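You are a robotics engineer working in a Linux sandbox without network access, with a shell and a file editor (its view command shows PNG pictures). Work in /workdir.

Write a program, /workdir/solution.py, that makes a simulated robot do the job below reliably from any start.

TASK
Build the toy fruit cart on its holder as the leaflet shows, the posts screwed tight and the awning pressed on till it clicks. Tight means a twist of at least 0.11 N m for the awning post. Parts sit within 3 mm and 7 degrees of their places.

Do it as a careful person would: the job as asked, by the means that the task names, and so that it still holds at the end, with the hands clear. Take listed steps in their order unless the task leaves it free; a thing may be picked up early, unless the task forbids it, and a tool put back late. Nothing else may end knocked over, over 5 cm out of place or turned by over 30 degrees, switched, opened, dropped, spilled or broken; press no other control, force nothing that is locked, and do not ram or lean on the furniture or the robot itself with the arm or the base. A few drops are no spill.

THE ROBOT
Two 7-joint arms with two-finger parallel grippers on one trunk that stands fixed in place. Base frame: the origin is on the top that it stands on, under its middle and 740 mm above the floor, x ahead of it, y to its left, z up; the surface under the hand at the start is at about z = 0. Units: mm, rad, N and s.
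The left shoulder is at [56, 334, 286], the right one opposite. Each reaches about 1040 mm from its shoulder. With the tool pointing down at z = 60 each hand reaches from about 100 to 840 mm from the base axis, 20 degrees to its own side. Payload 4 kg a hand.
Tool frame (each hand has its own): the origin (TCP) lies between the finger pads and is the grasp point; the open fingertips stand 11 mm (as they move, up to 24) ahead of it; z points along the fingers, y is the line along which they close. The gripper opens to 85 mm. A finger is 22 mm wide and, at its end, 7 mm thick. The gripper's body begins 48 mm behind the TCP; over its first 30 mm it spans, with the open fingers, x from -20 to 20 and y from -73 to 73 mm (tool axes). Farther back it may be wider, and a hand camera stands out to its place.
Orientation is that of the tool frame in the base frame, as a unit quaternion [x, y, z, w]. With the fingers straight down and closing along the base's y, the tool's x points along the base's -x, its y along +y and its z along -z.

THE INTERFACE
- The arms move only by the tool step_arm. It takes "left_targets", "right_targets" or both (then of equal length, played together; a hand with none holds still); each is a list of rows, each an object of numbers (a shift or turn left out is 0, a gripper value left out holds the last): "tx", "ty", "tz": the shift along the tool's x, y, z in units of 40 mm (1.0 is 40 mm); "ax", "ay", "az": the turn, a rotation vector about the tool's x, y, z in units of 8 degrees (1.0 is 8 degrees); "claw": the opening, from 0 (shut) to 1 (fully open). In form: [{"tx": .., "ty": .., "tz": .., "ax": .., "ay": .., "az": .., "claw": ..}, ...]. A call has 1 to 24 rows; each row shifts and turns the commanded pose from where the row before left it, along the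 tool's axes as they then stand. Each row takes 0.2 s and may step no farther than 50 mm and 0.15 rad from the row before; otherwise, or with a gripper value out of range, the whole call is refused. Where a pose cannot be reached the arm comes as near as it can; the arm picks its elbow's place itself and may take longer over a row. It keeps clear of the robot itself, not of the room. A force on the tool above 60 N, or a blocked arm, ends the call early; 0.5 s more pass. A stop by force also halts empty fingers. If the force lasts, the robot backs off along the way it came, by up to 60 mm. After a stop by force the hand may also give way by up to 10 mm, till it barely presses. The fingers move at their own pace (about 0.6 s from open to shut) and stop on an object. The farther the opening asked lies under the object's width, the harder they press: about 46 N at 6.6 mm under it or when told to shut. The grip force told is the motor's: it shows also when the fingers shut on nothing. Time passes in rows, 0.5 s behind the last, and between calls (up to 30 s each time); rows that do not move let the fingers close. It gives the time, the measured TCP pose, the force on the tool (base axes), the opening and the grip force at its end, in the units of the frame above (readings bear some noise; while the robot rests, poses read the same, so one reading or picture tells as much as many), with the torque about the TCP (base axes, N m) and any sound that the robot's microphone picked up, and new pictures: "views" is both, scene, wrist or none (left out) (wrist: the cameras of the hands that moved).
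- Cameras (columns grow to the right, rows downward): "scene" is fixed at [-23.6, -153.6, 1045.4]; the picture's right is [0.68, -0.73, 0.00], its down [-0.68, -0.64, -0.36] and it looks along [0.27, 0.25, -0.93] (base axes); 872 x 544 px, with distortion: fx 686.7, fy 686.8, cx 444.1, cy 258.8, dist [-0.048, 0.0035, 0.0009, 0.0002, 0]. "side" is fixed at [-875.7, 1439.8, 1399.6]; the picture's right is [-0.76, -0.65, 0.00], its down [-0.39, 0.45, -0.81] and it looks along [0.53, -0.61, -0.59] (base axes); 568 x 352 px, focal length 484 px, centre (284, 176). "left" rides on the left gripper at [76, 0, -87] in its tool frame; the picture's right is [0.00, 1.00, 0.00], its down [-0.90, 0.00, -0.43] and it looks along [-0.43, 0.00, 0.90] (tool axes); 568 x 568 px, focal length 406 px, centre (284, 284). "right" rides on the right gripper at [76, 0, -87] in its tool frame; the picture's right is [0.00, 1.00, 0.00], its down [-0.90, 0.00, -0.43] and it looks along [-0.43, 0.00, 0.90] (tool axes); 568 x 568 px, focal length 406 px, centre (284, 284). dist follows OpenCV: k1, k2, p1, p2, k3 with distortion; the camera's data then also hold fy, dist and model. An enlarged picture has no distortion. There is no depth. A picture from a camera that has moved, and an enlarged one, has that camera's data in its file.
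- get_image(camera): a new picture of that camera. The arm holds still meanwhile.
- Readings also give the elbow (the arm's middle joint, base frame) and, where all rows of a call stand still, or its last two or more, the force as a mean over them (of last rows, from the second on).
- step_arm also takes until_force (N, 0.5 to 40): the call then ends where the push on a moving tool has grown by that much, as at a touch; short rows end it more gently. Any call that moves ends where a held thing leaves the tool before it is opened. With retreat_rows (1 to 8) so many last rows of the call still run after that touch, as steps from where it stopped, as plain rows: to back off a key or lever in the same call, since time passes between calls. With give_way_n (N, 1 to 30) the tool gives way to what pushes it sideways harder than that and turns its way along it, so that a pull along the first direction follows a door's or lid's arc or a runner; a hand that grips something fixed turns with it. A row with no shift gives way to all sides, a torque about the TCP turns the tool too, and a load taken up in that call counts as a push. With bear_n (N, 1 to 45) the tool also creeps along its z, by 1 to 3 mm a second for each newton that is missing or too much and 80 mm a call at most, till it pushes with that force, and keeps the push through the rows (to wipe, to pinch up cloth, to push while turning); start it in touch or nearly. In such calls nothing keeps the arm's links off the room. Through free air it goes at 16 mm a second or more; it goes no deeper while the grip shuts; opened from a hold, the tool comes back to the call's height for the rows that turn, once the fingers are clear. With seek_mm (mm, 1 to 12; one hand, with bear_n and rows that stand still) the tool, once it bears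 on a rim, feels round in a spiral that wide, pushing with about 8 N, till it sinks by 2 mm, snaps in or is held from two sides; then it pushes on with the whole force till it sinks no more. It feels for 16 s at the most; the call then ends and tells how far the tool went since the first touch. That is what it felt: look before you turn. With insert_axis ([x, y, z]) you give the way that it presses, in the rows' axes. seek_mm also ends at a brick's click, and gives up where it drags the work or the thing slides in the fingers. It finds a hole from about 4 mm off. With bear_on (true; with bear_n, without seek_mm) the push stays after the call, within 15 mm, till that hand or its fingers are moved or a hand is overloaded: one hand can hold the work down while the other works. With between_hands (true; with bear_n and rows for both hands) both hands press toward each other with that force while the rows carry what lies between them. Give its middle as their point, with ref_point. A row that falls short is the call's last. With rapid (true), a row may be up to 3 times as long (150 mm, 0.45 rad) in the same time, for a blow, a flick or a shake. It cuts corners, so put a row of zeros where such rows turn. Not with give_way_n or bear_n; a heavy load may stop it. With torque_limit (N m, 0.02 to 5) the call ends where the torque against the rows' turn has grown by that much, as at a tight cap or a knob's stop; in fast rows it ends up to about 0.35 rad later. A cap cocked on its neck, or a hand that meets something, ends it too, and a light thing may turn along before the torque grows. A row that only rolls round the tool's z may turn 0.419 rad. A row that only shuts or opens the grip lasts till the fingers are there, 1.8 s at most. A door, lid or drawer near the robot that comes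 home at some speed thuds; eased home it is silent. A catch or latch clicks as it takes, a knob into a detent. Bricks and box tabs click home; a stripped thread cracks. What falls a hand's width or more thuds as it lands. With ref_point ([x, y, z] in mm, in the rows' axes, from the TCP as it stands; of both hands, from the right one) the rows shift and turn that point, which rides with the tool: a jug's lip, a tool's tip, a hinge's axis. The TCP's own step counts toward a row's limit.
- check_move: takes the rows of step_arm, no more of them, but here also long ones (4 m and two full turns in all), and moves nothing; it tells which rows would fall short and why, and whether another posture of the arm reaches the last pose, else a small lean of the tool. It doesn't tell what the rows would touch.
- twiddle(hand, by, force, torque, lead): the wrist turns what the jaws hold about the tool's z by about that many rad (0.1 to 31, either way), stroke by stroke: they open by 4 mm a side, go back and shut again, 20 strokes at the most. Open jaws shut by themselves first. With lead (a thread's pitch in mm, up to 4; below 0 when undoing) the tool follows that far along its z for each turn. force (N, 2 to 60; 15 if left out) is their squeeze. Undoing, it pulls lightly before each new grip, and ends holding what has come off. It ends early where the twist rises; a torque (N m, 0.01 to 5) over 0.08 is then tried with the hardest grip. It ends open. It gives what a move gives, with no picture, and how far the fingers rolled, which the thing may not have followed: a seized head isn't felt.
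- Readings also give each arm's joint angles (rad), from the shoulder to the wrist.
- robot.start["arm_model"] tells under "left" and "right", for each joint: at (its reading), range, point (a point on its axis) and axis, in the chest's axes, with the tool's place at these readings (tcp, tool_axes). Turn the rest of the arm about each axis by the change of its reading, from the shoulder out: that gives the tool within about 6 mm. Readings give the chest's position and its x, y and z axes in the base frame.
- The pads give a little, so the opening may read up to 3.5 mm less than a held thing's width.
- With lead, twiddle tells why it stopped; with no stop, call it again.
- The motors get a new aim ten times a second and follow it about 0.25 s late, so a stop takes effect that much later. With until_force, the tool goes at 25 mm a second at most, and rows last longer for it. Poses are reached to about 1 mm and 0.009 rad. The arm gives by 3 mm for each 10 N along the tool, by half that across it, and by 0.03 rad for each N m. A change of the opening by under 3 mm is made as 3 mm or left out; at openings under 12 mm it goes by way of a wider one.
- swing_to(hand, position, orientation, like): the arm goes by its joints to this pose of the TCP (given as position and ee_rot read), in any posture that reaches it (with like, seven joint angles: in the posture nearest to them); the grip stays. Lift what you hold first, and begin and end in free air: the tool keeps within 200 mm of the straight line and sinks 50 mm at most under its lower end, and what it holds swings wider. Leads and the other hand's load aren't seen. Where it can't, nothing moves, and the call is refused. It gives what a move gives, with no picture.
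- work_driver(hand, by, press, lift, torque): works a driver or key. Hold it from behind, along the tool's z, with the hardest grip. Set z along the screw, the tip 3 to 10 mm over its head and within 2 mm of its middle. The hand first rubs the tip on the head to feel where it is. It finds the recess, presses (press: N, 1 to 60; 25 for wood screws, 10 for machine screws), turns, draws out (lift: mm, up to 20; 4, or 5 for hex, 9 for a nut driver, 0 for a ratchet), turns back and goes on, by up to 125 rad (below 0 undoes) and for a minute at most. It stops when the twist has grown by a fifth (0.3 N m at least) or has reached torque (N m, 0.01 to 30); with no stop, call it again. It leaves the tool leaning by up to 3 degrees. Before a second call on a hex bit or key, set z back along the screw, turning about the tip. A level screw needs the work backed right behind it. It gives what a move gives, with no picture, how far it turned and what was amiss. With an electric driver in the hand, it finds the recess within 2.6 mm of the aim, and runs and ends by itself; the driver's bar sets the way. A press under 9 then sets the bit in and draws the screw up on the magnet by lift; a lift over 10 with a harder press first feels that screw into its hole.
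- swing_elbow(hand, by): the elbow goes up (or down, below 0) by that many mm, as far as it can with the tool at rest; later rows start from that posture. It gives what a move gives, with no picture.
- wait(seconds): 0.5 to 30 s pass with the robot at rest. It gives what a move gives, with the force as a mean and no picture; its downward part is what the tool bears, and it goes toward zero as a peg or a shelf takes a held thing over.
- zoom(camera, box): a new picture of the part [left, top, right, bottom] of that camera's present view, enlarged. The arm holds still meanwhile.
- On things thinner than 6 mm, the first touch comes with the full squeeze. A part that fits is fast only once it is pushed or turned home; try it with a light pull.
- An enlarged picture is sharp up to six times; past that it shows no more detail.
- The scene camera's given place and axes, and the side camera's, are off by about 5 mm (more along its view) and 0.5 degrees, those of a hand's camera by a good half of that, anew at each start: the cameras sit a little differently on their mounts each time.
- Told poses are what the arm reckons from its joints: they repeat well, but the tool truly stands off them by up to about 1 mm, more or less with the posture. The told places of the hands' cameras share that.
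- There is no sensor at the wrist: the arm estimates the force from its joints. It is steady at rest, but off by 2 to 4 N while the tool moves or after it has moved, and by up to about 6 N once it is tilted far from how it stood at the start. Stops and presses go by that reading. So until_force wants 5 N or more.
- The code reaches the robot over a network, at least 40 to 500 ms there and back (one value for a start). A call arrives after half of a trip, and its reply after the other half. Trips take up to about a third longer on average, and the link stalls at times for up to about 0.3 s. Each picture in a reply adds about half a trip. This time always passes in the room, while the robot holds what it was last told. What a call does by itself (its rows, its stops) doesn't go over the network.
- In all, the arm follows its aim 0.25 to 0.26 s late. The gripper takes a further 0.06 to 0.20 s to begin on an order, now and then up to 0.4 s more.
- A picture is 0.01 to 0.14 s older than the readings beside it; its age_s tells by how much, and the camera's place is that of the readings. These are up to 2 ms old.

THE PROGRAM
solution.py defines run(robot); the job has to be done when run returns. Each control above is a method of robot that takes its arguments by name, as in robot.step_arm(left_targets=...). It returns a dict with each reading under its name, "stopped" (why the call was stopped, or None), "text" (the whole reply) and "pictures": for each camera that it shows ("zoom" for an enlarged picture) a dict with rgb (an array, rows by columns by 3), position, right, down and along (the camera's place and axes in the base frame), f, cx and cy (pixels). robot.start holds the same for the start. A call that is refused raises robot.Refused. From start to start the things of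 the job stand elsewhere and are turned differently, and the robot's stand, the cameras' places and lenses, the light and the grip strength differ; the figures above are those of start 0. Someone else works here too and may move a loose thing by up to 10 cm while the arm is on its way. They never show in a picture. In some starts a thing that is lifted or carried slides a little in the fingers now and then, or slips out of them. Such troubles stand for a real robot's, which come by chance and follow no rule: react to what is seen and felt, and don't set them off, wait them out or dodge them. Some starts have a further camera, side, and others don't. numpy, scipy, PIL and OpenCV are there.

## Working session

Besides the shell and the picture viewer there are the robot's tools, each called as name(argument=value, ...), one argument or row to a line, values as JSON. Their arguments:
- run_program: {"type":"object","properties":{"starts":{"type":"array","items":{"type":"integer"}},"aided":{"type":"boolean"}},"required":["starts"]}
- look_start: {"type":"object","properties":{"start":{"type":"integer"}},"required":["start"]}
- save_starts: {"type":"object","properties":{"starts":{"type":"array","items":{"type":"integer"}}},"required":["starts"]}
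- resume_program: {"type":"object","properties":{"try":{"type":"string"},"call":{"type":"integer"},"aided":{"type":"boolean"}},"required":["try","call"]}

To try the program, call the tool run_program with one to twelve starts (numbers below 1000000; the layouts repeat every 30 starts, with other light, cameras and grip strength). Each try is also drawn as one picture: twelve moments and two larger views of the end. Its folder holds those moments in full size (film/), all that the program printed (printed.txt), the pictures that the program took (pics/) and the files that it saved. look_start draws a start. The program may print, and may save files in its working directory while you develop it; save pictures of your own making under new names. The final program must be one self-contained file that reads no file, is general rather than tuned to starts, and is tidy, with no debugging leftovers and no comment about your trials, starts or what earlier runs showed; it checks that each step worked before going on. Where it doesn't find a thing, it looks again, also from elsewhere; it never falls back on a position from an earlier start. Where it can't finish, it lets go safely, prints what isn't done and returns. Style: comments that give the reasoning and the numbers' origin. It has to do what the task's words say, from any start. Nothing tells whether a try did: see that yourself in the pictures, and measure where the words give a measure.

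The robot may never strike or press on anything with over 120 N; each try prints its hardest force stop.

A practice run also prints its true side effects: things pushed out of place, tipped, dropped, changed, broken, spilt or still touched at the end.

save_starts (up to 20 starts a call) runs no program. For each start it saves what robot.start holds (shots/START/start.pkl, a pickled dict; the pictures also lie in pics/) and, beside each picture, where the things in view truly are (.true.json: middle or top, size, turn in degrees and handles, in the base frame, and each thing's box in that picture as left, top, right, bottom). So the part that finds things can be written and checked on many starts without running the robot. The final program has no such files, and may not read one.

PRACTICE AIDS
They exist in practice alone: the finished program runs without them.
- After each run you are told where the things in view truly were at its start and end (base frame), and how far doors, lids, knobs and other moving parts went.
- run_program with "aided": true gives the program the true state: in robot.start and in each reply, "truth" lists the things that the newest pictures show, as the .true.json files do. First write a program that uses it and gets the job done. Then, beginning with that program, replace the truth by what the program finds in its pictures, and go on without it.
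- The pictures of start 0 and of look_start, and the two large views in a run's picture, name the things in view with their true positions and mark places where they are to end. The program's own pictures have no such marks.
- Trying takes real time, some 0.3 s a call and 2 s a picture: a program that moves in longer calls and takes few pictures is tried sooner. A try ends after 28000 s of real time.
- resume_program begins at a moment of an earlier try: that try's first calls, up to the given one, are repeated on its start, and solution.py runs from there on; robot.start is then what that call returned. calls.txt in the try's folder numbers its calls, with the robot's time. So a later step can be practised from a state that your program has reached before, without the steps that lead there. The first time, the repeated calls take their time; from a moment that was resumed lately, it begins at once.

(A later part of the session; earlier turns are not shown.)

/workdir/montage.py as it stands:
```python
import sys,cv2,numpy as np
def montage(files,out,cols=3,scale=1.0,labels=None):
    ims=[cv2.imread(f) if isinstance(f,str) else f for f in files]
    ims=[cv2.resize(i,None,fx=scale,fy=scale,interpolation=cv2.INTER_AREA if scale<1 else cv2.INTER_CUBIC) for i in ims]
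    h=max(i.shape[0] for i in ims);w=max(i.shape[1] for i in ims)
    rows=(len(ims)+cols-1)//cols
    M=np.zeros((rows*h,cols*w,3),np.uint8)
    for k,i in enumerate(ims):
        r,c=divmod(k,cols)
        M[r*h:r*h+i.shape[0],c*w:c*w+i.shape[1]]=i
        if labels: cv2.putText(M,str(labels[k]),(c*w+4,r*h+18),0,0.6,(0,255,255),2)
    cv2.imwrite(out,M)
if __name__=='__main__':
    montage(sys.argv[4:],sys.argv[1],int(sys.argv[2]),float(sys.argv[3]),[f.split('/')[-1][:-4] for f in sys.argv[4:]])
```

View /workdir/v/a.png

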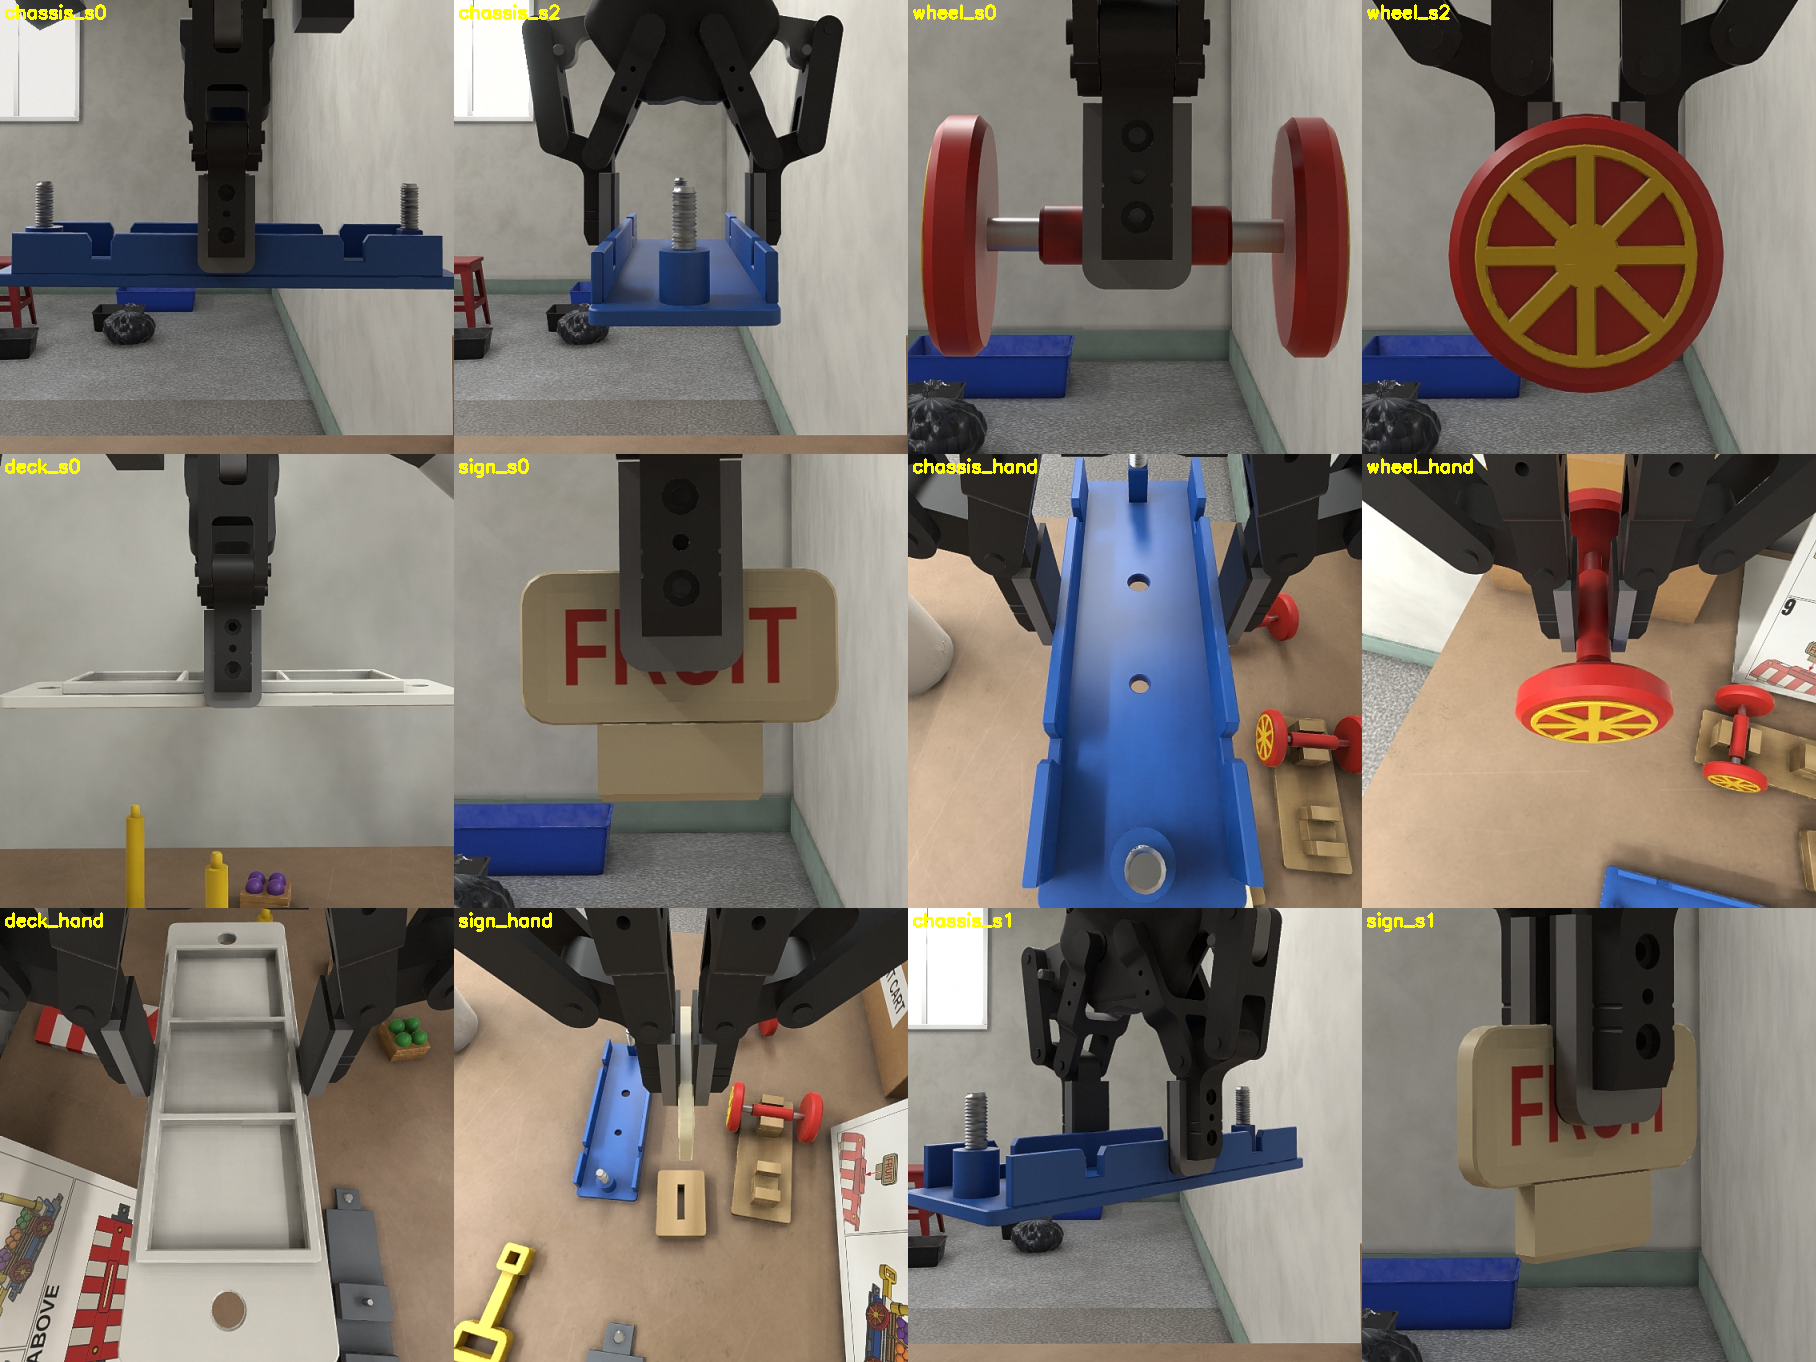

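```bash
mkdir -p /workdir/src; cd /workdir
cat > src/a_base.py <<'E'
import math
from functools import lru_cache

import cv2
import numpy as np
from numpy.linalg import inv, norm
from scipy.spatial import ConvexHull
from scipy.spatial.transform import Rotation


# ---------------------------------------------------------------- poses
# A pose is a 4 x 4 matrix. Lengths are in mm, angles in degrees unless a name says otherwise.

def shift(x=0.0, y=0.0, z=0.0):
    pose = np.eye(4)
    pose[:3, 3] = x, y, z
    return pose


def turn(x=0.0, y=0.0, z=0.0):
    """The rotation with this rotation vector."""
    pose = np.eye(4)
    pose[:3, :3] = cv2.Rodrigues(np.radians([x, y, z]))[0]
    return pose


def twist(six):
    return shift(*six[:3]) @ turn(*six[3:])


def untwist(pose):
    return np.r_[pose[:3, 3], Rotation.from_matrix(pose[:3, :3]).as_rotvec(degrees=True)]


def carry(pose, points):
    return np.asarray(points, float) @ pose[:3, :3].T + pose[:3, 3]


def unit(vectors):
    return vectors / np.maximum(norm(vectors, axis=-1, keepdims=True), 1e-9)


def heading(pose):
    return math.degrees(math.atan2(pose[1, 0], pose[0, 0]))


def angle_between(a, b):
    return math.degrees(math.acos(np.clip(np.dot(unit(np.asarray(a)), unit(np.asarray(b))), -1, 1)))


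DOWN = turn(y=180)      # the tool's fingers straight down, closing along the base's y


# ---------------------------------------------------------------- solids

class Solid:
    """A convex solid of one paint, less some convex holes."""

    def __init__(self, points, paint=None, holes=()):
        self.hull = ConvexHull(points)
        self.corners = self.hull.points[self.hull.vertices]
        self.planes = np.unique(self.hull.equations.round(5), axis=0)
        self.middle = (self.corners.min(0) + self.corners.max(0)) / 2
        self.radius = norm(self.corners - self.middle, axis=1).max()
        self.paint = paint
        self.holes = [Solid(hole) for hole in holes]

    def edges(self, spacing):
        """Points along the edges, each as a row: place, direction, and the normals of its two faces."""
        hull, rows = self.hull, []
        normals = hull.equations[:, :3]
        for face, (corners, neighbours) in enumerate(zip(hull.simplices, hull.neighbors)):
            for k, other in enumerate(neighbours):
                if other > face and normals[face] @ normals[other] < 0.9999:
                    a, b = hull.points[np.delete(corners, k)]
                    count = max(1, round(norm(b - a) / spacing))
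                    rest = np.r_[unit(b - a), normals[face], normals[other]]
                    rows += [np.r_[a + (b - a) * (i + 0.5) / count, rest] for i in range(count)]
        return rows + [row for hole in self.holes for row in hole.edges(spacing)]

    def span(self, eye, rays, swell=0.0):
        """How far along each ray it enters and leaves the solid, and the faces there."""
        normals = self.planes[:, :3]
        slope = rays @ normals.T
        slope[np.abs(slope) < 1e-9] = 1e-9
        far = (swell - normals @ eye - self.planes[:, 3]) / slope
        entering, leaving = np.where(slope < 0, far, -np.inf), np.where(slope > 0, far, np.inf)
        return entering.max(1), leaving.min(1), normals[entering.argmax(1)], normals[leaving.argmin(1)]

    def gap(self, points):
        """A lower bound of each point's distance from the solid; below 0 inside."""
        return (points @ self.planes[:, :3].T + self.planes[:, 3]).max(1)


class Shape:
    """A rigid thing made of solids."""

    def __init__(self, *solids, spacing=None):
        self.solids = solids
        self.corners = np.vstack([solid.corners for solid in solids])
        self.middle = (self.corners.min(0) + self.corners.max(0)) / 2
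        self.radius = norm(self.corners - self.middle, axis=1).max()
        if spacing:
            self.edges = np.array([row for solid in solids for row in solid.edges(spacing)])

    def cast(self, eye, rays, swell=0.0):
        """What unit rays from the eye meet first: distance (inf for nothing), normal and paint."""
        far = np.full(len(rays), np.inf)
        normal, paint = np.zeros((len(rays), 3)), np.full(len(rays), "", "U8")
        for solid in self.solids:
            to = solid.middle - eye
            near = np.flatnonzero(to @ to - (rays @ to) ** 2 < (solid.radius + 2 * swell + 0.1) ** 2)
            if not len(near):
                continue
            enter, leave, face, _ = solid.span(eye, rays[near], swell)
            for hole in solid.holes:
                start, end, _, wall = hole.span(eye, rays[near], 0.02 + swell)
                inside = (start <= enter) & (enter < end)
                enter, face = np.where(inside, end, enter), np.where(inside[:, None], -wall, face)
            first = (enter < leave) & (enter > 0) & (enter < far[near])
            hit = near[first]
            far[hit], normal[hit], paint[hit] = enter[first], face[first], solid.paint or ""
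        return far, normal, paint

    def gap(self, points, within=40.0):
        """The least distance of any of the points from the shape, up to `within`."""
        least = within
        points = points[norm(points - self.middle, axis=1) < self.radius + within]
        for solid in self.solids:
            near = points[norm(points - solid.middle, axis=1) < solid.radius + least]
            if len(near):
                least = min(least, solid.gap(near).min())
        return least


def block(x, y, z, corner=0.0):
    """Corner points of a box with rounded upright edges. A single number stands for -it to +it."""
    (x0, x1), (y0, y1), z = [sorted(v) if np.ndim(v) else (-v, v) for v in (x, y, z)]
    arc = np.radians(np.linspace(0, 90, 5 if corner else 1))
    return np.array([(cx - sx * corner * (1 - math.cos(a)), cy - sy * corner * (1 - math.sin(a)), h)
                     for cx, sx in ((x0, -1), (x1, 1)) for cy, sy in ((y0, -1), (y1, 1))
                     for a in arc for h in z])


def turned(profile, at=(0, 0, 0), sides=24):
    """Corner points of an upright body of revolution with this profile of (radius, height)."""
    around = np.linspace(0, 2 * np.pi, sides, endpoint=False)
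    return np.array([(r * math.cos(a), r * math.sin(a), h) for r, h in profile for a in around]) + at


def rod(radius, z0, z1, x=0.0, chamfer=0.0):
    profile = [(radius, z0), (radius, z1 - chamfer), (radius - chamfer, z1)]
    return turned(profile, (x, 0, 0))


def ball(radius, at):
    return turned([(radius * math.cos(a), radius * math.sin(a)) for a in np.radians(np.arange(-80, 81, 20))], at, 18)


def extruded(outline, axis, ends):
    """Corner points of a prism along this axis (0 or 1) with an outline of (other axis, height)."""
    return np.array([(end, a, h) if axis == 0 else (a, end, h) for a, h in outline for end in ends], float)
E
cat > geo.py <<'E'
# parametric models, used only to fit the dimensions
import sys; sys.path.insert(0,'src')
from a_base import *
def holder(g):
    return Shape(Solid(block(g.L,g.W,(0,g.t)),'grey'),Solid(block(g.L2,g.W2,(0,g.t)),'grey'),
      *[Solid(block((s*g.b0,s*g.b1),g.bw,(g.t,g.h)),'grey') for s in(-1,1)],
      Solid(rod(g.r1,g.h,g.ph,-g.px,g.pc),'steel'),Solid(rod(g.r2,g.h,g.ph,g.px,g.pc),'steel'),
      *[Solid(rod(g.sr,g.t,g.sh,s*g.sx,1),'steel') for s in(-1,1)],spacing=2)
def chassis(g):
    walls=[]
    for s in(-1,1):
        ends=(s*g.wi,s*g.wo)
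        holes=[]
        for x in(-g.nx,g.nx):
            holes+= [extruded([(x-g.nw,g.nz),(x+g.nw,g.nz),(x+g.nw,g.h),(x-g.nw,g.h)],1,ends),extruded([(x-g.nw-g.nc,g.h),(x+g.nw+g.nc,g.h),(x+g.nw,g.h-g.nd),(x-g.nw,g.h-g.nd)],1,ends)][::-1]
        walls.append(Solid(block(g.wl,ends,(g.t,g.h)),'blue',holes))
    return Shape(Solid(block(93,29,(0,g.t),g.c),'blue',[rod(g.r1,0,g.t,-g.px),rod(g.r2,0,g.t,g.px)]),*walls,
      Solid(rod(g.br,g.t,g.bh,g.sx),'blue'),Solid(block((-g.sx-g.sq,-g.sx+g.sq),g.sq,(g.t,g.bh2)),'blue'),
      *[Solid(rod(g.sr,g.bh,g.sh,s*g.sx,g.sc),'steel') for s in(-1,1)],spacing=2)
def wheel(g):
    A=lambda p: carry(turn(y=90),p)
    S=[Solid(A(rod(6,-g.sl,g.sl)),'red'),Solid(A(rod(g.ar,-g.i,g.i)),'steel')]
    for s in(-1,1):
        S+=[Solid(A(turned([(g.R-g.c,s*g.i),(g.R,s*(g.i+g.c2)),(g.R,s*(g.o-g.c2)),(g.R-g.c,s*g.o)],sides=36)),'red'),
            Solid(A(turned([(g.yr,s*g.o),(g.yr,s*41)],sides=36)),'spokes')]
    return Shape(*S,spacing=2)
def handle(g):
    return Shape(Solid(block(g.e,g.e,(0,16),g.ec),'yellow',[block(g.q,g.q,(0,16))]),
      Solid(block((-g.l0,-g.e),g.bw,(g.z0,g.z1)),'yellow'),
      Solid(block((-g.L,-g.l0),g.W,(g.z2,g.z3),g.lc),'yellow',[block((-g.h1,-g.h0),g.hw,(g.z2,g.z3))]),spacing=1.5)
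def deck(g):
    return Shape(Solid(block(93,29,(0,g.t),g.c),'white',[rod(g.r,0,g.t,s*g.x) for s in(-1,1)]),
      Solid(block(g.L,g.W,(g.t,g.h)),'white',[block((k*g.p-g.a,k*g.p+g.a),g.b,(g.t,g.h)) for k in(-1,0,1)]),spacing=2)
def post(g):
    return Shape(Solid(rod(g.R,0,g.h),'yellow'),Solid(rod(g.r,g.h,g.s),'yellow'),Solid(rod(g.pr,g.s,110,0,g.c),'yellow'),spacing=2)
def punnet(g):
    return Shape(Solid(block(g.a0,g.b0,(0,g.h0),1),'crate'),Solid(block(20,22,(g.h0,g.h),g.c),'crate'),*[Solid(ball(g.r,(a*g.x,b*g.y,g.z)),'purple') for a in(-1,1) for b in(-1,1)],spacing=1.5)
def awning(g):
    S=[Solid(block(93,g.w,(g.z0,g.z1)),'red',[rod(g.r,g.z0,g.z1,s*g.x) for s in(-1,1)]),
       Solid(block(g.bl,g.bw,(g.z1,g.h),g.bc),'red',[block(g.sl,g.sw,(g.z1,g.h))])]
    xs=np.linspace(-93,93,10)
    for s in(-1,1):
        for k in range(9):
            p='white' if k%2 else 'red'
            S.append(Solid(extruded([(s*g.w,g.z1),(s*g.W,g.e),(s*g.W,g.e-3),(s*g.w,g.z1-3)],0,xs[k:k+2]),p))
            S.append(Solid(block(xs[k:k+2],(s*(g.W-2.5),s*g.W),(0,g.e-1)),p))
    return Shape(*S,spacing=2)
def sign(g):
    return Shape(Solid(carry(turn(x=90),block(29,(g.z,42),g.t,g.c)),'cream'),Solid(block(g.w,g.t2,(0,g.z)),'cream'),spacing=1.5)
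G=dict(
 holder=dict(L=100,W=22,t=3,L2=120,W2=11,b0=11,b1=37,bw=20,h=15,r1=3.75,r2=2.75,ph=24,px=24,pc=1,sr=4.5,sh=5,sx=112),
 chassis=dict(t=4,c=4,r1=4.7,r2=3.7,px=24,wi=26,wo=29,wl=88,h=20,nx=51,nw=4.3,nz=11,nc=2,nd=2,br=8,bh=20,bh2=20,sx=80,sq=4.5,sr=4,sh=41,sc=.8),
 wheel=dict(sl=19,ar=3.5,i=30.5,o=40.3,R=24.5,c=2,c2=2,yr=19.5),
 handle=dict(e=11,ec=5,q=5.2,l0=51,bw=5.5,z0=0.01,z1=12,L=77,W=21.5,z2=0.01,z3=13,lc=8,h0=58,h1=70,hw=14.5),
 deck=dict(t=4,c=4,r=4.6,x=80,L=68.5,W=26,h=10,p=44.5,a=21,b=23),
 post=dict(R=10.6,h=20,r=8,s=100,pr=4,c=1),
 punnet=dict(a0=19.6,b0=21.6,h0=7,h=20,c=1,r=8,x=9,y=10,z=22),
 awning=dict(w=12,z0=15,z1=22,r=4.4,x=80,bl=35,bw=10,h=35,bc=3,sl=15.5,sw=3,W=45,e=7),
 sign=dict(z=14,t=2.5,c=6,w=15,t2=2.4))
E
cat > src/c_vision.py <<'E'
# ---------------------------------------------------------------- pictures

class View:
    """A picture with its pinhole camera. `masks` are (shape, pose) of what rides in front of it."""

    def __init__(self, picture, camera, masks=()):
        rgb = np.asarray(picture["rgb"])
        self.f, self.centre = picture["f"], np.array([picture["cx"], picture["cy"]])
        if "dist" in picture:
            cx, cy = self.centre - 0.5
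            lens = np.array([[self.f, 0, cx], [0, picture.get("fy", self.f), cy], [0, 0, 1]])
            plain = np.array([[self.f, 0, cx], [0, self.f, cy], [0, 0, 1]])
            rgb = cv2.undistort(rgb, lens, np.asarray(picture["dist"], float), None, plain)
        self.rgb = cv2.GaussianBlur(rgb.astype(np.float32), (0, 0), 0.8)
        self.size = np.array(rgb.shape[1::-1])
        self.camera, self.masks = camera, list(masks)
        self.maps = {}

    def project(self, points):
        local = carry(inv(self.camera), points)
        return self.centre + self.f * local[..., :2] / np.maximum(local[..., 2:], 1.0)

    def inside(self, pixels, border=0.0):
        return np.all((pixels > border) & (pixels < self.size - border), axis=-1)

    def rays(self, pixels):
        flat = (np.asarray(pixels, float) - self.centre) / self.f
        return unit(np.concatenate([flat, np.ones_like(flat[..., :1])], -1)) @ self.camera[:3, :3].T

    def on_level(self, pixels, z):
        rays, eye = self.rays(pixels), self.camera[:3, 3]
        return eye + rays * (z - eye[2]) / np.minimum(rays[..., 2:], -1e-3)

    @staticmethod
    def sample(image, pixels):
        """Values at pixel places (the first pixel's middle is at 0.5, 0.5)."""
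        at = (pixels - 0.5).astype(np.float32)
        return cv2.remap(image, at[..., 0], at[..., 1], cv2.INTER_LINEAR, borderMode=cv2.BORDER_REPLICATE)


def cast_all(things, eye, rays, swell=0.0):
    """Distance and paint of the first of some (shape, pose) that each ray meets."""
    far, paint = np.full(len(rays), np.inf), np.full(len(rays), "", "U8")
    for shape, pose in things:
        distance, _, met = shape.cast(carry(inv(pose), eye), rays @ pose[:3, :3], swell)
        first = distance < far
        far[first], paint[first] = distance[first], met[first]
    return far, paint


def visible_edges(shape, pose, view, others=()):
    """The model's edge points that the view should show.

    Two rays pass each point, a hair to either side. The edge shows where nothing lies before it
    and the rays meet different paints or different faces. Returns the points (in the shape's
    frame), the edges' normals in the picture, and the paints behind and ahead of each normal."""
    eye = carry(inv(pose), view.camera[:3, 3])
    points, along, face_a, face_b = np.split(shape.edges, 4, axis=1)
    sight = points - eye
    front_a, front_b = (face_a * sight).sum(1) < 0, (face_b * sight).sum(1) < 0
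    keep = (front_a != front_b) | ((face_a * face_b).sum(1) < 0.85)
    keep &= view.inside(view.project(carry(pose, points)), 4)
    keep &= norm(np.cross(unit(sight), along), axis=1) > 0.25      # an edge seen end-on has no normal
    points, along, sight = points[keep], along[keep], sight[keep]
    far, aside = norm(sight, axis=1), unit(np.cross(sight, along))
    rays = [unit(sight + side * 0.15 * aside) for side in (-1, 1)]
    (far_a, face_a, paint_a), (far_b, face_b, paint_b) = [shape.cast(eye, ray) for ray in rays]
    far_a, far_b = np.minimum(far_a, 1e4), np.minimum(far_b, 1e4)
    step = np.abs(((rays[0] * far_a[:, None] - rays[1] * far_b[:, None]) * face_a).sum(1))
    keep = (paint_a != paint_b) | ((paint_a != "") & (((face_a * face_b).sum(1) < 0.85) | (step > 1.0)))
    keep &= (np.maximum(far_a, far_b) > far - 0.5) & (np.abs(np.minimum(far_a, far_b) - far) < 3.5)
    points, aside, along, far, paint_a, paint_b = [v[keep] for v in (points, aside, along, far, paint_a, paint_b)]

    # Other things hide some of the points, and lend their paint to the background of others.
    world, eye = carry(pose, points), view.camera[:3, 3]
    rays = unit(world - eye)
    hidden = cast_all(view.masks, eye, rays, 1.5)[0] < far
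    if others:
        hidden |= cast_all(others, eye, rays, 0.6)[0] < far - 2.5
        behind = cast_all(others, eye, rays)[1]
        paint_a, paint_b = np.where(paint_a == "", behind, paint_a), np.where(paint_b == "", behind, paint_b)
    pixels = view.project(world)
    tangent = unit(view.project(carry(pose, points + 0.1 * along)) - pixels)
    normal = tangent[:, ::-1] * (1, -1)
    normal *= np.sign(((view.project(carry(pose, points + 0.1 * aside)) - pixels) * normal).sum(1))[:, None]
    return [v[~hidden] for v in (points, normal, paint_a, paint_b)]


def least_squares(residuals, sigma, start, tolerance):
    """Gauss-Newton with a Cauchy loss of this tolerance and a prior of these sigmas about zero."""
    x = np.array(start, float)
    for _ in range(4):
        error = residuals(x)
        slopes = np.stack([(residuals(x + 0.01 * step) - error) / 0.01 for step in np.eye(len(x))], 1)
        weighted = slopes.T / (1 + (error / tolerance) ** 2)
        information = weighted @ slopes + np.diag(np.asarray(sigma, float) ** -2)
        x -= np.linalg.solve(information, weighted @ error + x / np.square(sigma))
    return x
E
cat > fitgeo.py <<'E'
import pickle,sys,types,json,os
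from geo import *
exec(open('src/c_vision.py').read())
from montage import montage
def camera(p):
    T=np.eye(4); T[:3,:3]=Rotation.from_matrix(np.c_[p['right'],p['down'],p['along']]).as_matrix(); T[:3,3]=p['position']; return T
def tool(r,h):
    T=np.eye(4); T[:3,:3]=Rotation.from_quat(r[h+'_ee_rot']).as_matrix(); T[:3,3]=r[h+'_position']; return T
def Tw(w): return math.sqrt(57**2-(w/2-6.5)**2)-33
def fingers(w):
    t=Tw(w); S=[]
    for s in(-1,1):
        S+=[Solid(block(11,(s*w/2,s*(w/2+7)),(t-38,t))),Solid(block(8,(s*(w/2+7),s*(w/2+14)),(t-40,t-5))),Solid(np.r_[block(19,(s*(w/2+1),s*(w/2+33)),(t-48,t-36)),block(19,(s*8,s*72),(-85,-60))])]
    return Shape(*S)
def load(f): return pickle.load(open('runs/'+f+'.pkl','rb'))
def views(name):
    truth0=dict(chassis=shift(228,403)@turn(z=-174),wheel=shift(283,280,24.5)@turn(z=144),handle=shift(187,94)@turn(z=107)@shift(33),deck=shift(432,80)@turn(z=-96),sign=shift(422,265,4)@turn(z=-101),awning=shift(506,-148)@turn(z=-10),post=shift(438,-332),punnet=shift(331,-336)@turn(z=-38),holder=shift(342,80)@turn(z=-90))
    truth3=dict(chassis=shift(307,241)@turn(z=-88),wheel=shift(420,373,24.5)@turn(z=15),deck=shift(459,-172)@turn(z=-87),sign=shift(382,153,4)@turn(z=-83))
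    out=[]
    for k in 'ab':
        p,r=load(f'005_start0/{name}_{k}'); out.append([View(p,camera(p)),truth0[name]])
    if name=='holder':
        for k in range(3):
            p,r=load(f'007_start0/holder_s{k}'); out.append([View(p,camera(p),[(fingers(r['left_gripper_width']),tool(r,'left'))]),truth0[name]])
        return out
    run,tr=('008_start3',truth3) if name in truth3 else ('007_start0',truth0)
    h='right' if name in('deck','awning','post','punnet') else 'left'
    p,r=load(f'{run}/{name}_pre'); out.append([View(p,camera(p),[(fingers(r[h+'_gripper_width']),tool(r,h))]),tr[name]])
    grip=inv(shift(z=-75)@tool(r,h))@tr[name]
    for k in('hand','s0','s1','s2'):
        p,r=load(f'{run}/{name}_{k}'); out.append([View(p,camera(p),[(fingers(r[h+'_gripper_width']),tool(r,h))]),tool(r,h)@grip])
    return out
def grad(v):
    L=np.log(v.rgb+15); gx=cv2.Sobel(L,cv2.CV_32F,1,0)/8; gy=cv2.Sobel(L,cv2.CV_32F,0,1)/8; return gx,gy
def prof(v,pix,n,R):
    s=np.arange(-R,R+.01,.5); P=pix[:,None]+s[None,:,None]*n[:,None]
    g=v.sample(v.g[0],P)*n[:,None,:1]+v.sample(v.g[1],P)*n[:,None,1:]
    return s,norm(g,axis=2)
def match(shape,T,v,R,sil=False):
    P,n,a,b=visible_edges(shape,T,v); pix=v.project(carry(T,P))
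    if sil: k=a!=b; P,n,pix=P[k],n[k],pix[k]
    s,g=prof(v,pix,n,R); sc=g*np.exp(-.5*(s/(R*.7))**2)
    pk=np.zeros_like(g,bool); pk[:,1:-1]=(g[:,1:-1]>=g[:,:-2])&(g[:,1:-1]>g[:,2:]); sc=sc*pk
    i=np.clip(sc.argmax(1),1,len(s)-2); r=np.arange(len(i)); ok=(sc.max(1)>0.02)
    d=s[i]+.25*(g[r,i-1]-g[r,i+1])/np.minimum(g[r,i-1]-2*g[r,i]+g[r,i+1],-1e-9)
    return P[ok],n[ok],(pix+n*d[:,None])[ok],d[ok],len(P)
def fitpose(shape,T,v,Rs):
    for R in Rs:
        P,n,q,d,_=match(shape,T,v,R,R>5); C=shift(*shape.middle); Ci=inv(C)
        x=least_squares(lambda x:((v.project(carry(T@C@twist(x)@Ci,P))-q)*n).sum(1),[2,2,2,.5,.5,.5] if R<=5 else [2,2,2,.05,.05,.05],np.zeros(6),R/4)
        T=T@C@twist(x)@Ci
    return T
def coarse(shape,T,v):
    P,n,a,b=visible_edges(shape,T,v); k=a!=b; P,n=P[k],n[k]; pix=v.project(carry(T,P)); z=carry(inv(v.camera)@T,shape.middle)[2]; R=8*v.f/z
    best=(-1,0,0)
    for du in np.arange(-R,R,1.5):
        Q=pix[None]+np.stack([np.full(len(np.arange(-R,R,1.5)),du),np.arange(-R,R,1.5)],1)[:,None]
        g=np.minimum(norm(v.sample(v.gb[0],Q)*n[None,:,:1]+v.sample(v.gb[1],Q)*n[None,:,1:],axis=2),.08).mean(1)
        if g.max()>best[0]: best=(g.max(),du,np.arange(-R,R,1.5)[g.argmax()])
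    return shift(*(v.camera[:3,:2]@np.array(best[1:])*z/v.f))@T
def overlay(shape,T,v,sc=1,others=()):
    im=cv2.resize(v.rgb[...,::-1].astype(np.uint8),None,fx=sc,fy=sc,interpolation=cv2.INTER_CUBIC)
    P,n,a,b=visible_edges(shape,T,v,others)
    for p,k in zip(v.project(carry(T,P)),a!=b): cv2.circle(im,tuple(((p*sc-.5)*16).astype(int).tolist()),14,(0,255,0) if k else (255,0,255),-1,cv2.LINE_AA,4)
    return im
if __name__=='__main__':
  for name in sys.argv[1:]:
    g=dict(G[name]); mk=lambda g: globals()[name](types.SimpleNamespace(**g))
    V=views(name); sh=mk(g)
    for e in V:
        v=e[0]; v.g=grad(v); v.gb=[cv2.GaussianBlur(a,(0,0),2) for a in v.g]
        e[1]=fitpose(sh,coarse(sh,e[1],v),v,[10,8,6,5,4,3,3])
    def cost(g):
        sh=mk(g); c=0
        for v,T in V:
            P,n,a,b=visible_edges(sh,T,v); s,gr=prof(v,v.project(carry(T,P)),n,0.5); c+=(np.sqrt(gr[:,1]+.005)-.15).sum()
        return -c
    for it,rng in enumerate([(.5,1,2),(.25,.5,1),(.12,.25,.5)]):
        for k in g:
            vals=[g[k]]+[g[k]+s*d for d in rng for s in(-1,1)]; cs=[]
            for x in vals:
                try: cs.append(cost({**g,k:x}))
                except Exception: cs.append(1e9)
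            g[k]=round(vals[int(np.argmin(cs))],2)
        sh=mk(g)
        for e in V: e[1]=fitpose(sh,e[1],e[0],[3,3,2.5])
    print(name,g,flush=True)
    montage([overlay(sh,T,v)[::-1,::-1].copy() for v,T in V],f'v/g_{name}.png',4)
E
export OMP_NUM_THREADS=1 OPENBLAS_NUM_THREADS=1; (timeout 550 python3 fitgeo.py holder wheel handle deck post sign > v/g1.txt 2>&1 &); timeout 550 python3 fitgeo.py chassis punnet awning; sleep 5; cat v/g1.txt
```

```text
chassis {'t': 4.13, 'c': 3.5, 'r1': 4.57, 'r2': 3.57, 'px': 24, 'wi': 25.13, 'wo': 28.75, 'wl': 85.0, 'h': 20.12, 'nx': 50, 'nw': 3.8, 'nz': 10.25, 'nc': 2.25, 'nd': 2, 'br': 8, 'bh': 20.5, 'bh2': 19.75, 'sx': 80, 'sq': 4.37, 'sr': 4, 'sh': 40.12, 'sc': 0.93}
punnet {'a0': 19.6, 'b0': 21.6, 'h0': 6.62, 'h': 19.5, 'c': 1.13, 'r': 8.12, 'x': 9.12, 'y': 9.88, 'z': 22}
awning {'w': 11.75, 'z0': 14.75, 'z1': 21.63, 'r': 4.28, 'x': 79.87, 'bl': 34.88, 'bw': 9.75, 'h': 35, 'bc': 2.25, 'sl': 15.5, 'sw': 2.75, 'W': 45, 'e': 7.25}
holder {'L': 100.38, 'W': 22, 't': 3, 'L2': 120.5, 'W2': 10.87, 'b0': 11.38, 'b1': 37.12, 'bw': 19.88, 'h': 15, 'r1': 3.88, 'r2': 2.88, 'ph': 24.5, 'px': 24, 'pc': 0.75, 'sr': 4.25, 'sh': 5.75, 'sx': 111.62}
wheel {'sl': 18.88, 'ar': 3.5, 'i': 30.38, 'o': 40.3, 'R': 24.5, 'c': 2, 'c2': 2, 'yr': 19.62}
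handle {'e': 10.88, 'ec': 3, 'q': 4.95, 'l0': 51, 'bw': 5.5, 'z0': 0.39, 'z1': 11.75, 'L': 77, 'W': 21.5, 'z2': 0.01, 'z3': 13, 'lc': 7.37, 'h0': 58.12, 'h1': 69.88, 'hw': 15.13}
deck {'t': 4.63, 'c': 3.5, 'r': 4.48, 'x': 80.12, 'L': 67.88, 'W': 26, 'h': 9.75, 'p': 44.0, 'a': 20.75, 'b': 22.88}
post {'R': 10.85, 'h': 17.88, 'r': 8, 's': 99.75, 'pr': 4, 'c': 1}
sign {'z': 14, 't': 2.5, 'c': 6.12, 'w': 15, 't2': 3.77}
```

```bash
cd /workdir; python3 -c "
import cv2,numpy as np
from montage import *
def T(n,k): 
    I=cv2.imread(f'v/g_{n}.png'); r,c=divmod(k,4); return I[r*568:r*568+568,c*568:c*568+568]
L=[('chassis',3),('chassis',4),('chassis',5),('handle',1),('handle',4),('handle',5),('holder',2),('deck',3),('awning',6),('punnet',4),('post',4),('sign',5)]
montage([T(*l) for l in L],'v/a.png',4,.85)
"
```

```text
(no output)
```

View /workdir/v/a.png

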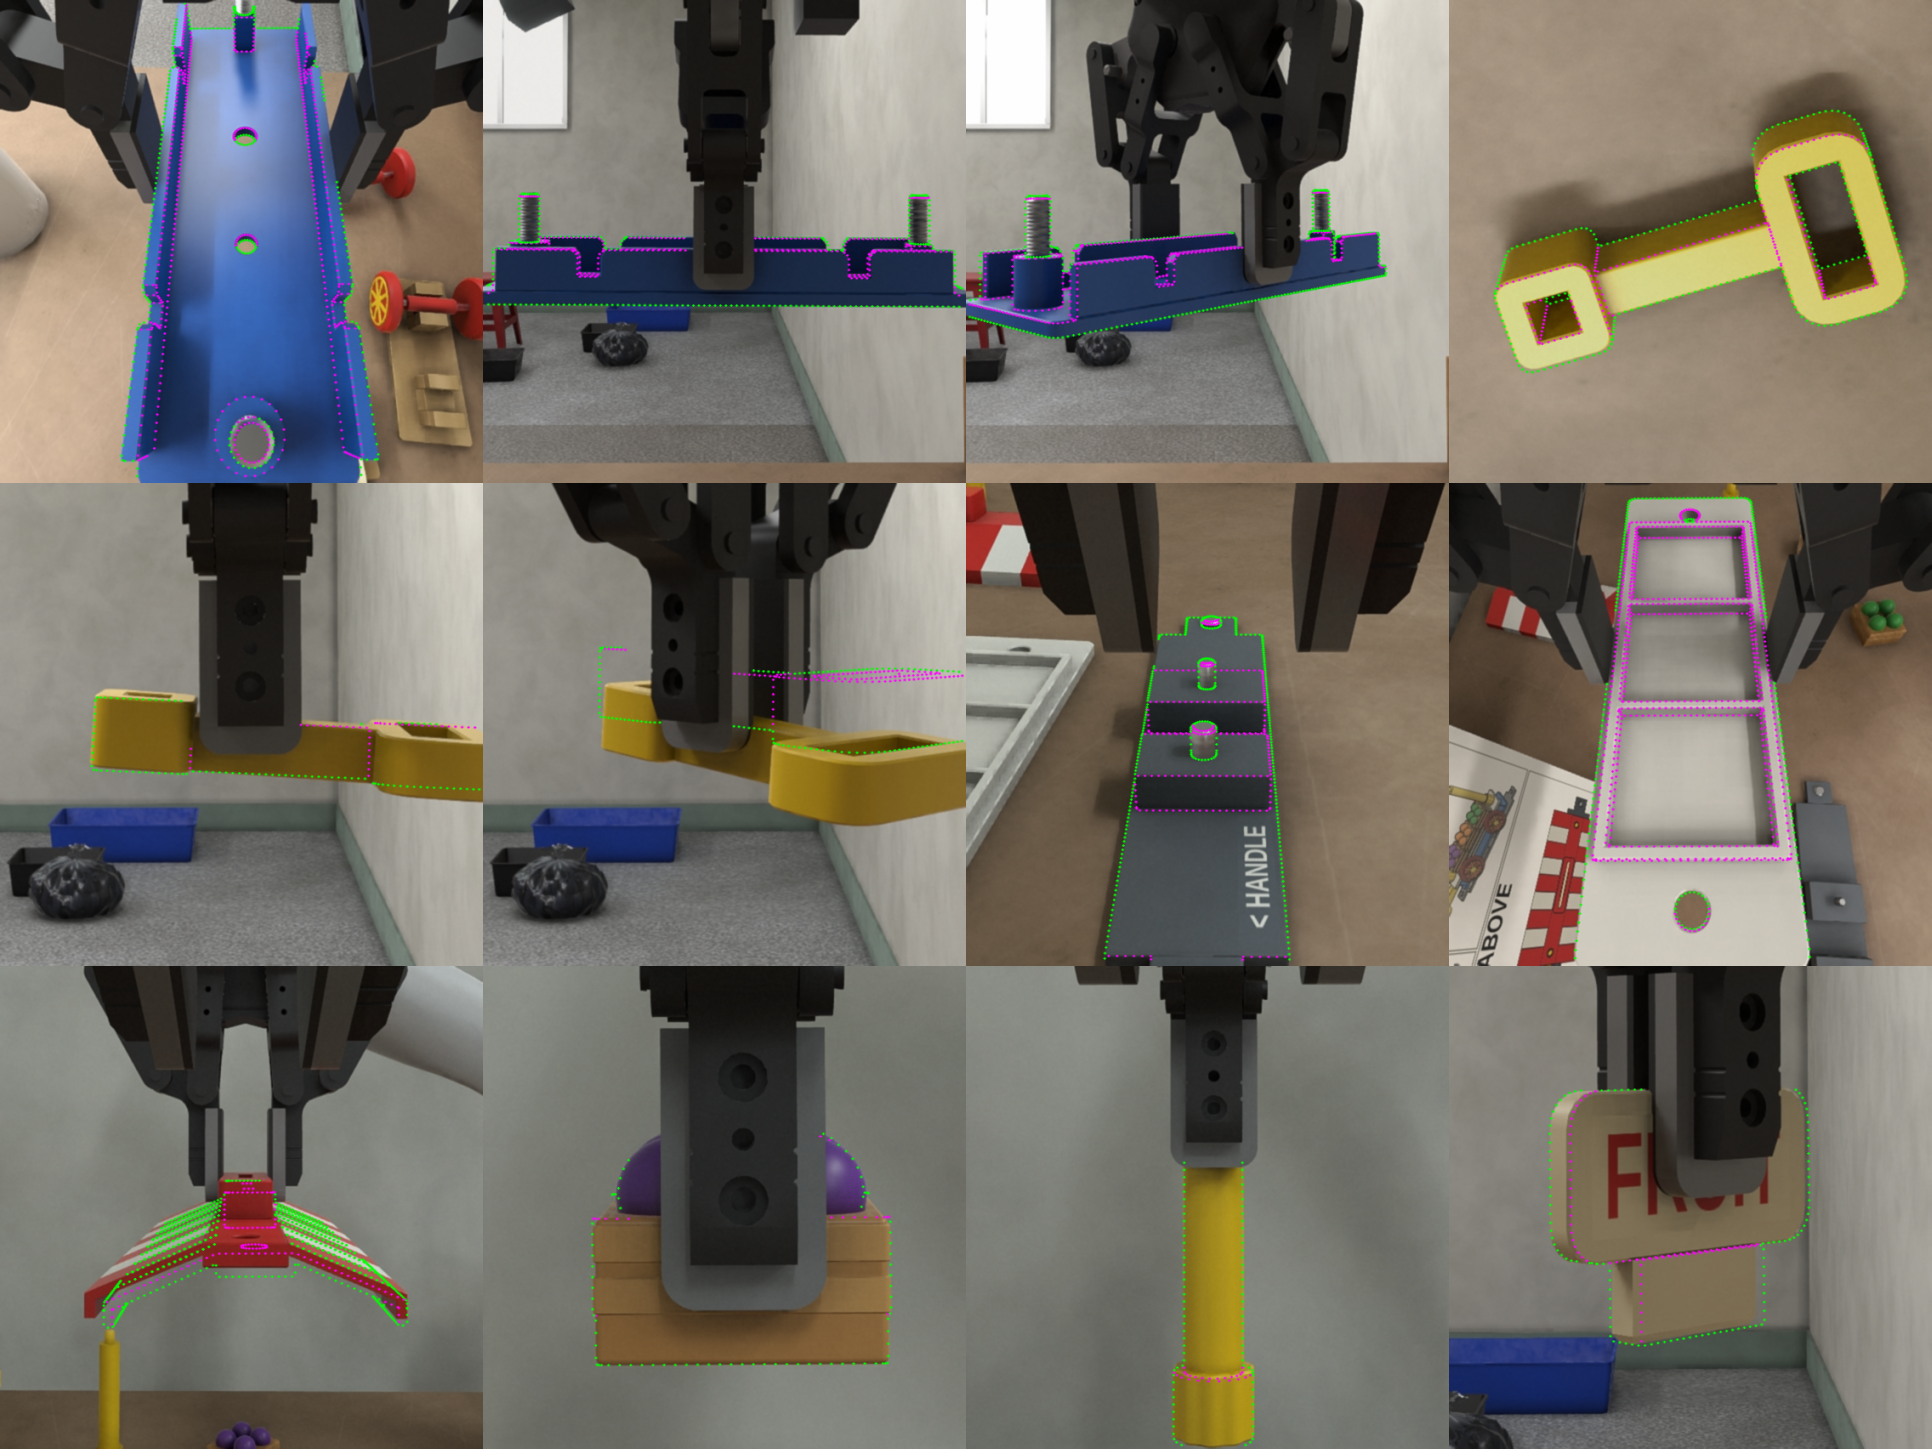

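```bash
cd /workdir; python3 - <<'E'
s=open('fitgeo.py').read()
s=s.replace("        e[1]=fitpose(sh,coarse(sh,e[1],v),v,[10,8,6,5,4,3,3])\n","""        best=None; C=shift(*sh.middle)
        for a in ([0,-3,3,-6,6] if V.index(e)>2 else [0]):
          for b in ([0,-2,2] if V.index(e)>2 else [0]):
            T=fitpose(sh,coarse(sh,e[1]@C@turn(y=a,z=b)@inv(C),v),v,[10,8,6,5,5,4,4,3,3])
            P,n,_,_=visible_edges(sh,T,v); c=np.sqrt(prof(v,v.project(carry(T,P)),n,0.5)[1][:,1]+.005).mean()
            if best is None or c>best[0]: best=(c,T)
        print(name,untwist(inv(e[1])@best[1]).round(1)); e[1]=best[1]
""")
open('fitgeo.py','w').write(s)
E
export OMP_NUM_THREADS=1 OPENBLAS_NUM_THREADS=1; (timeout 550 python3 fitgeo.py handle sign > v/g1.txt 2>&1 &); timeout 550 python3 fitgeo.py awning; sleep 5; cat v/g1.txt
python3 -c "
import cv2,numpy as np
from montage import *
def T(n,k): 
    I=cv2.imread(f'v/g_{n}.png'); r,c=divmod(k,4); return I[r*568:r*568+568,c*568:c*568+568]
L=[('handle',4),('handle',5),('awning',5),('awning',6),('sign',5),('sign',6)]
montage([T(*l) for l in L],'v/a.png',3,.8)
"
```

```text
awning [-3.2  2.1  2.   0.1 -0.1 -0.1]
awning [-3.4  2.7 -1.  -0.3  0.2 -0.2]
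awning [-2.7 -2.5  2.5 -0.2  0.3 -0.1]
awning [-3.  -2.4  1.6 -0.1  0.3  0.4]
awning [-2.9  3.  -4.9  1.6  0.1 -0.1]
awning [-0.   3.9 -5.   1.8 -0.2 -0.3]
awning [-7.1  5.7 -7.4  1.5 -0.8 -1.4]
awning {'w': 11.75, 'z0': 15, 'z1': 21.88, 'r': 4.28, 'x': 79.75, 'bl': 35, 'bw': 9.75, 'h': 35.13, 'bc': 2.25, 'sl': 15.5, 'sw': 2.75, 'W': 45, 'e': 7.37}
handle [-1.1  5.6  0.6  0.5  1.6  0.2]
handle [-1.2  4.4  3.5  0.6 -0.   0.5]
handle [ 3.1  2.7 -0.9  0.4  1.   0.3]
handle [ 4.1  1.7 -0.4  0.8 -4.7 -0.2]
handle [  2.2 -12.   -4.3  -0.1  -5.1   1.9]
handle [10.3 -8.5 -4.5  0.6 -5.6  3. ]
handle [12.5 -2.7 -3.7 -0.4 -5.5 -0.7]
handle {'e': 10.88, 'ec': 3, 'q': 4.95, 'l0': 51, 'bw': 5.38, 'z0': 0.39, 'z1': 12.63, 'L': 77, 'W': 21.5, 'z2': 0.13, 'z3': 13, 'lc': 6.87, 'h0': 58.12, 'h1': 69.88, 'hw': 15.25}
sign [ 3.  -4.   3.   0.7 -0.1  0.5]
sign [ 3.5 -3.7 -0.7  1.3 -0.2  0.4]
sign [ 7.8  1.8  9.  -0.1  0.2 -0.3]
sign [-4.   2.8  6.9 -0.2 -0.2 -1. ]
sign [-1.9  0.6 -0.9  1.9  0.6 -4. ]
sign [ 0.5  3.6 -0.4 -0.6  0.1  0.2]
sign [10.   2.   1.4  0.7  1.6  0.5]
sign {'z': 14, 't': 2.5, 'c': 6.12, 'w': 15, 't2': 3.65}
```

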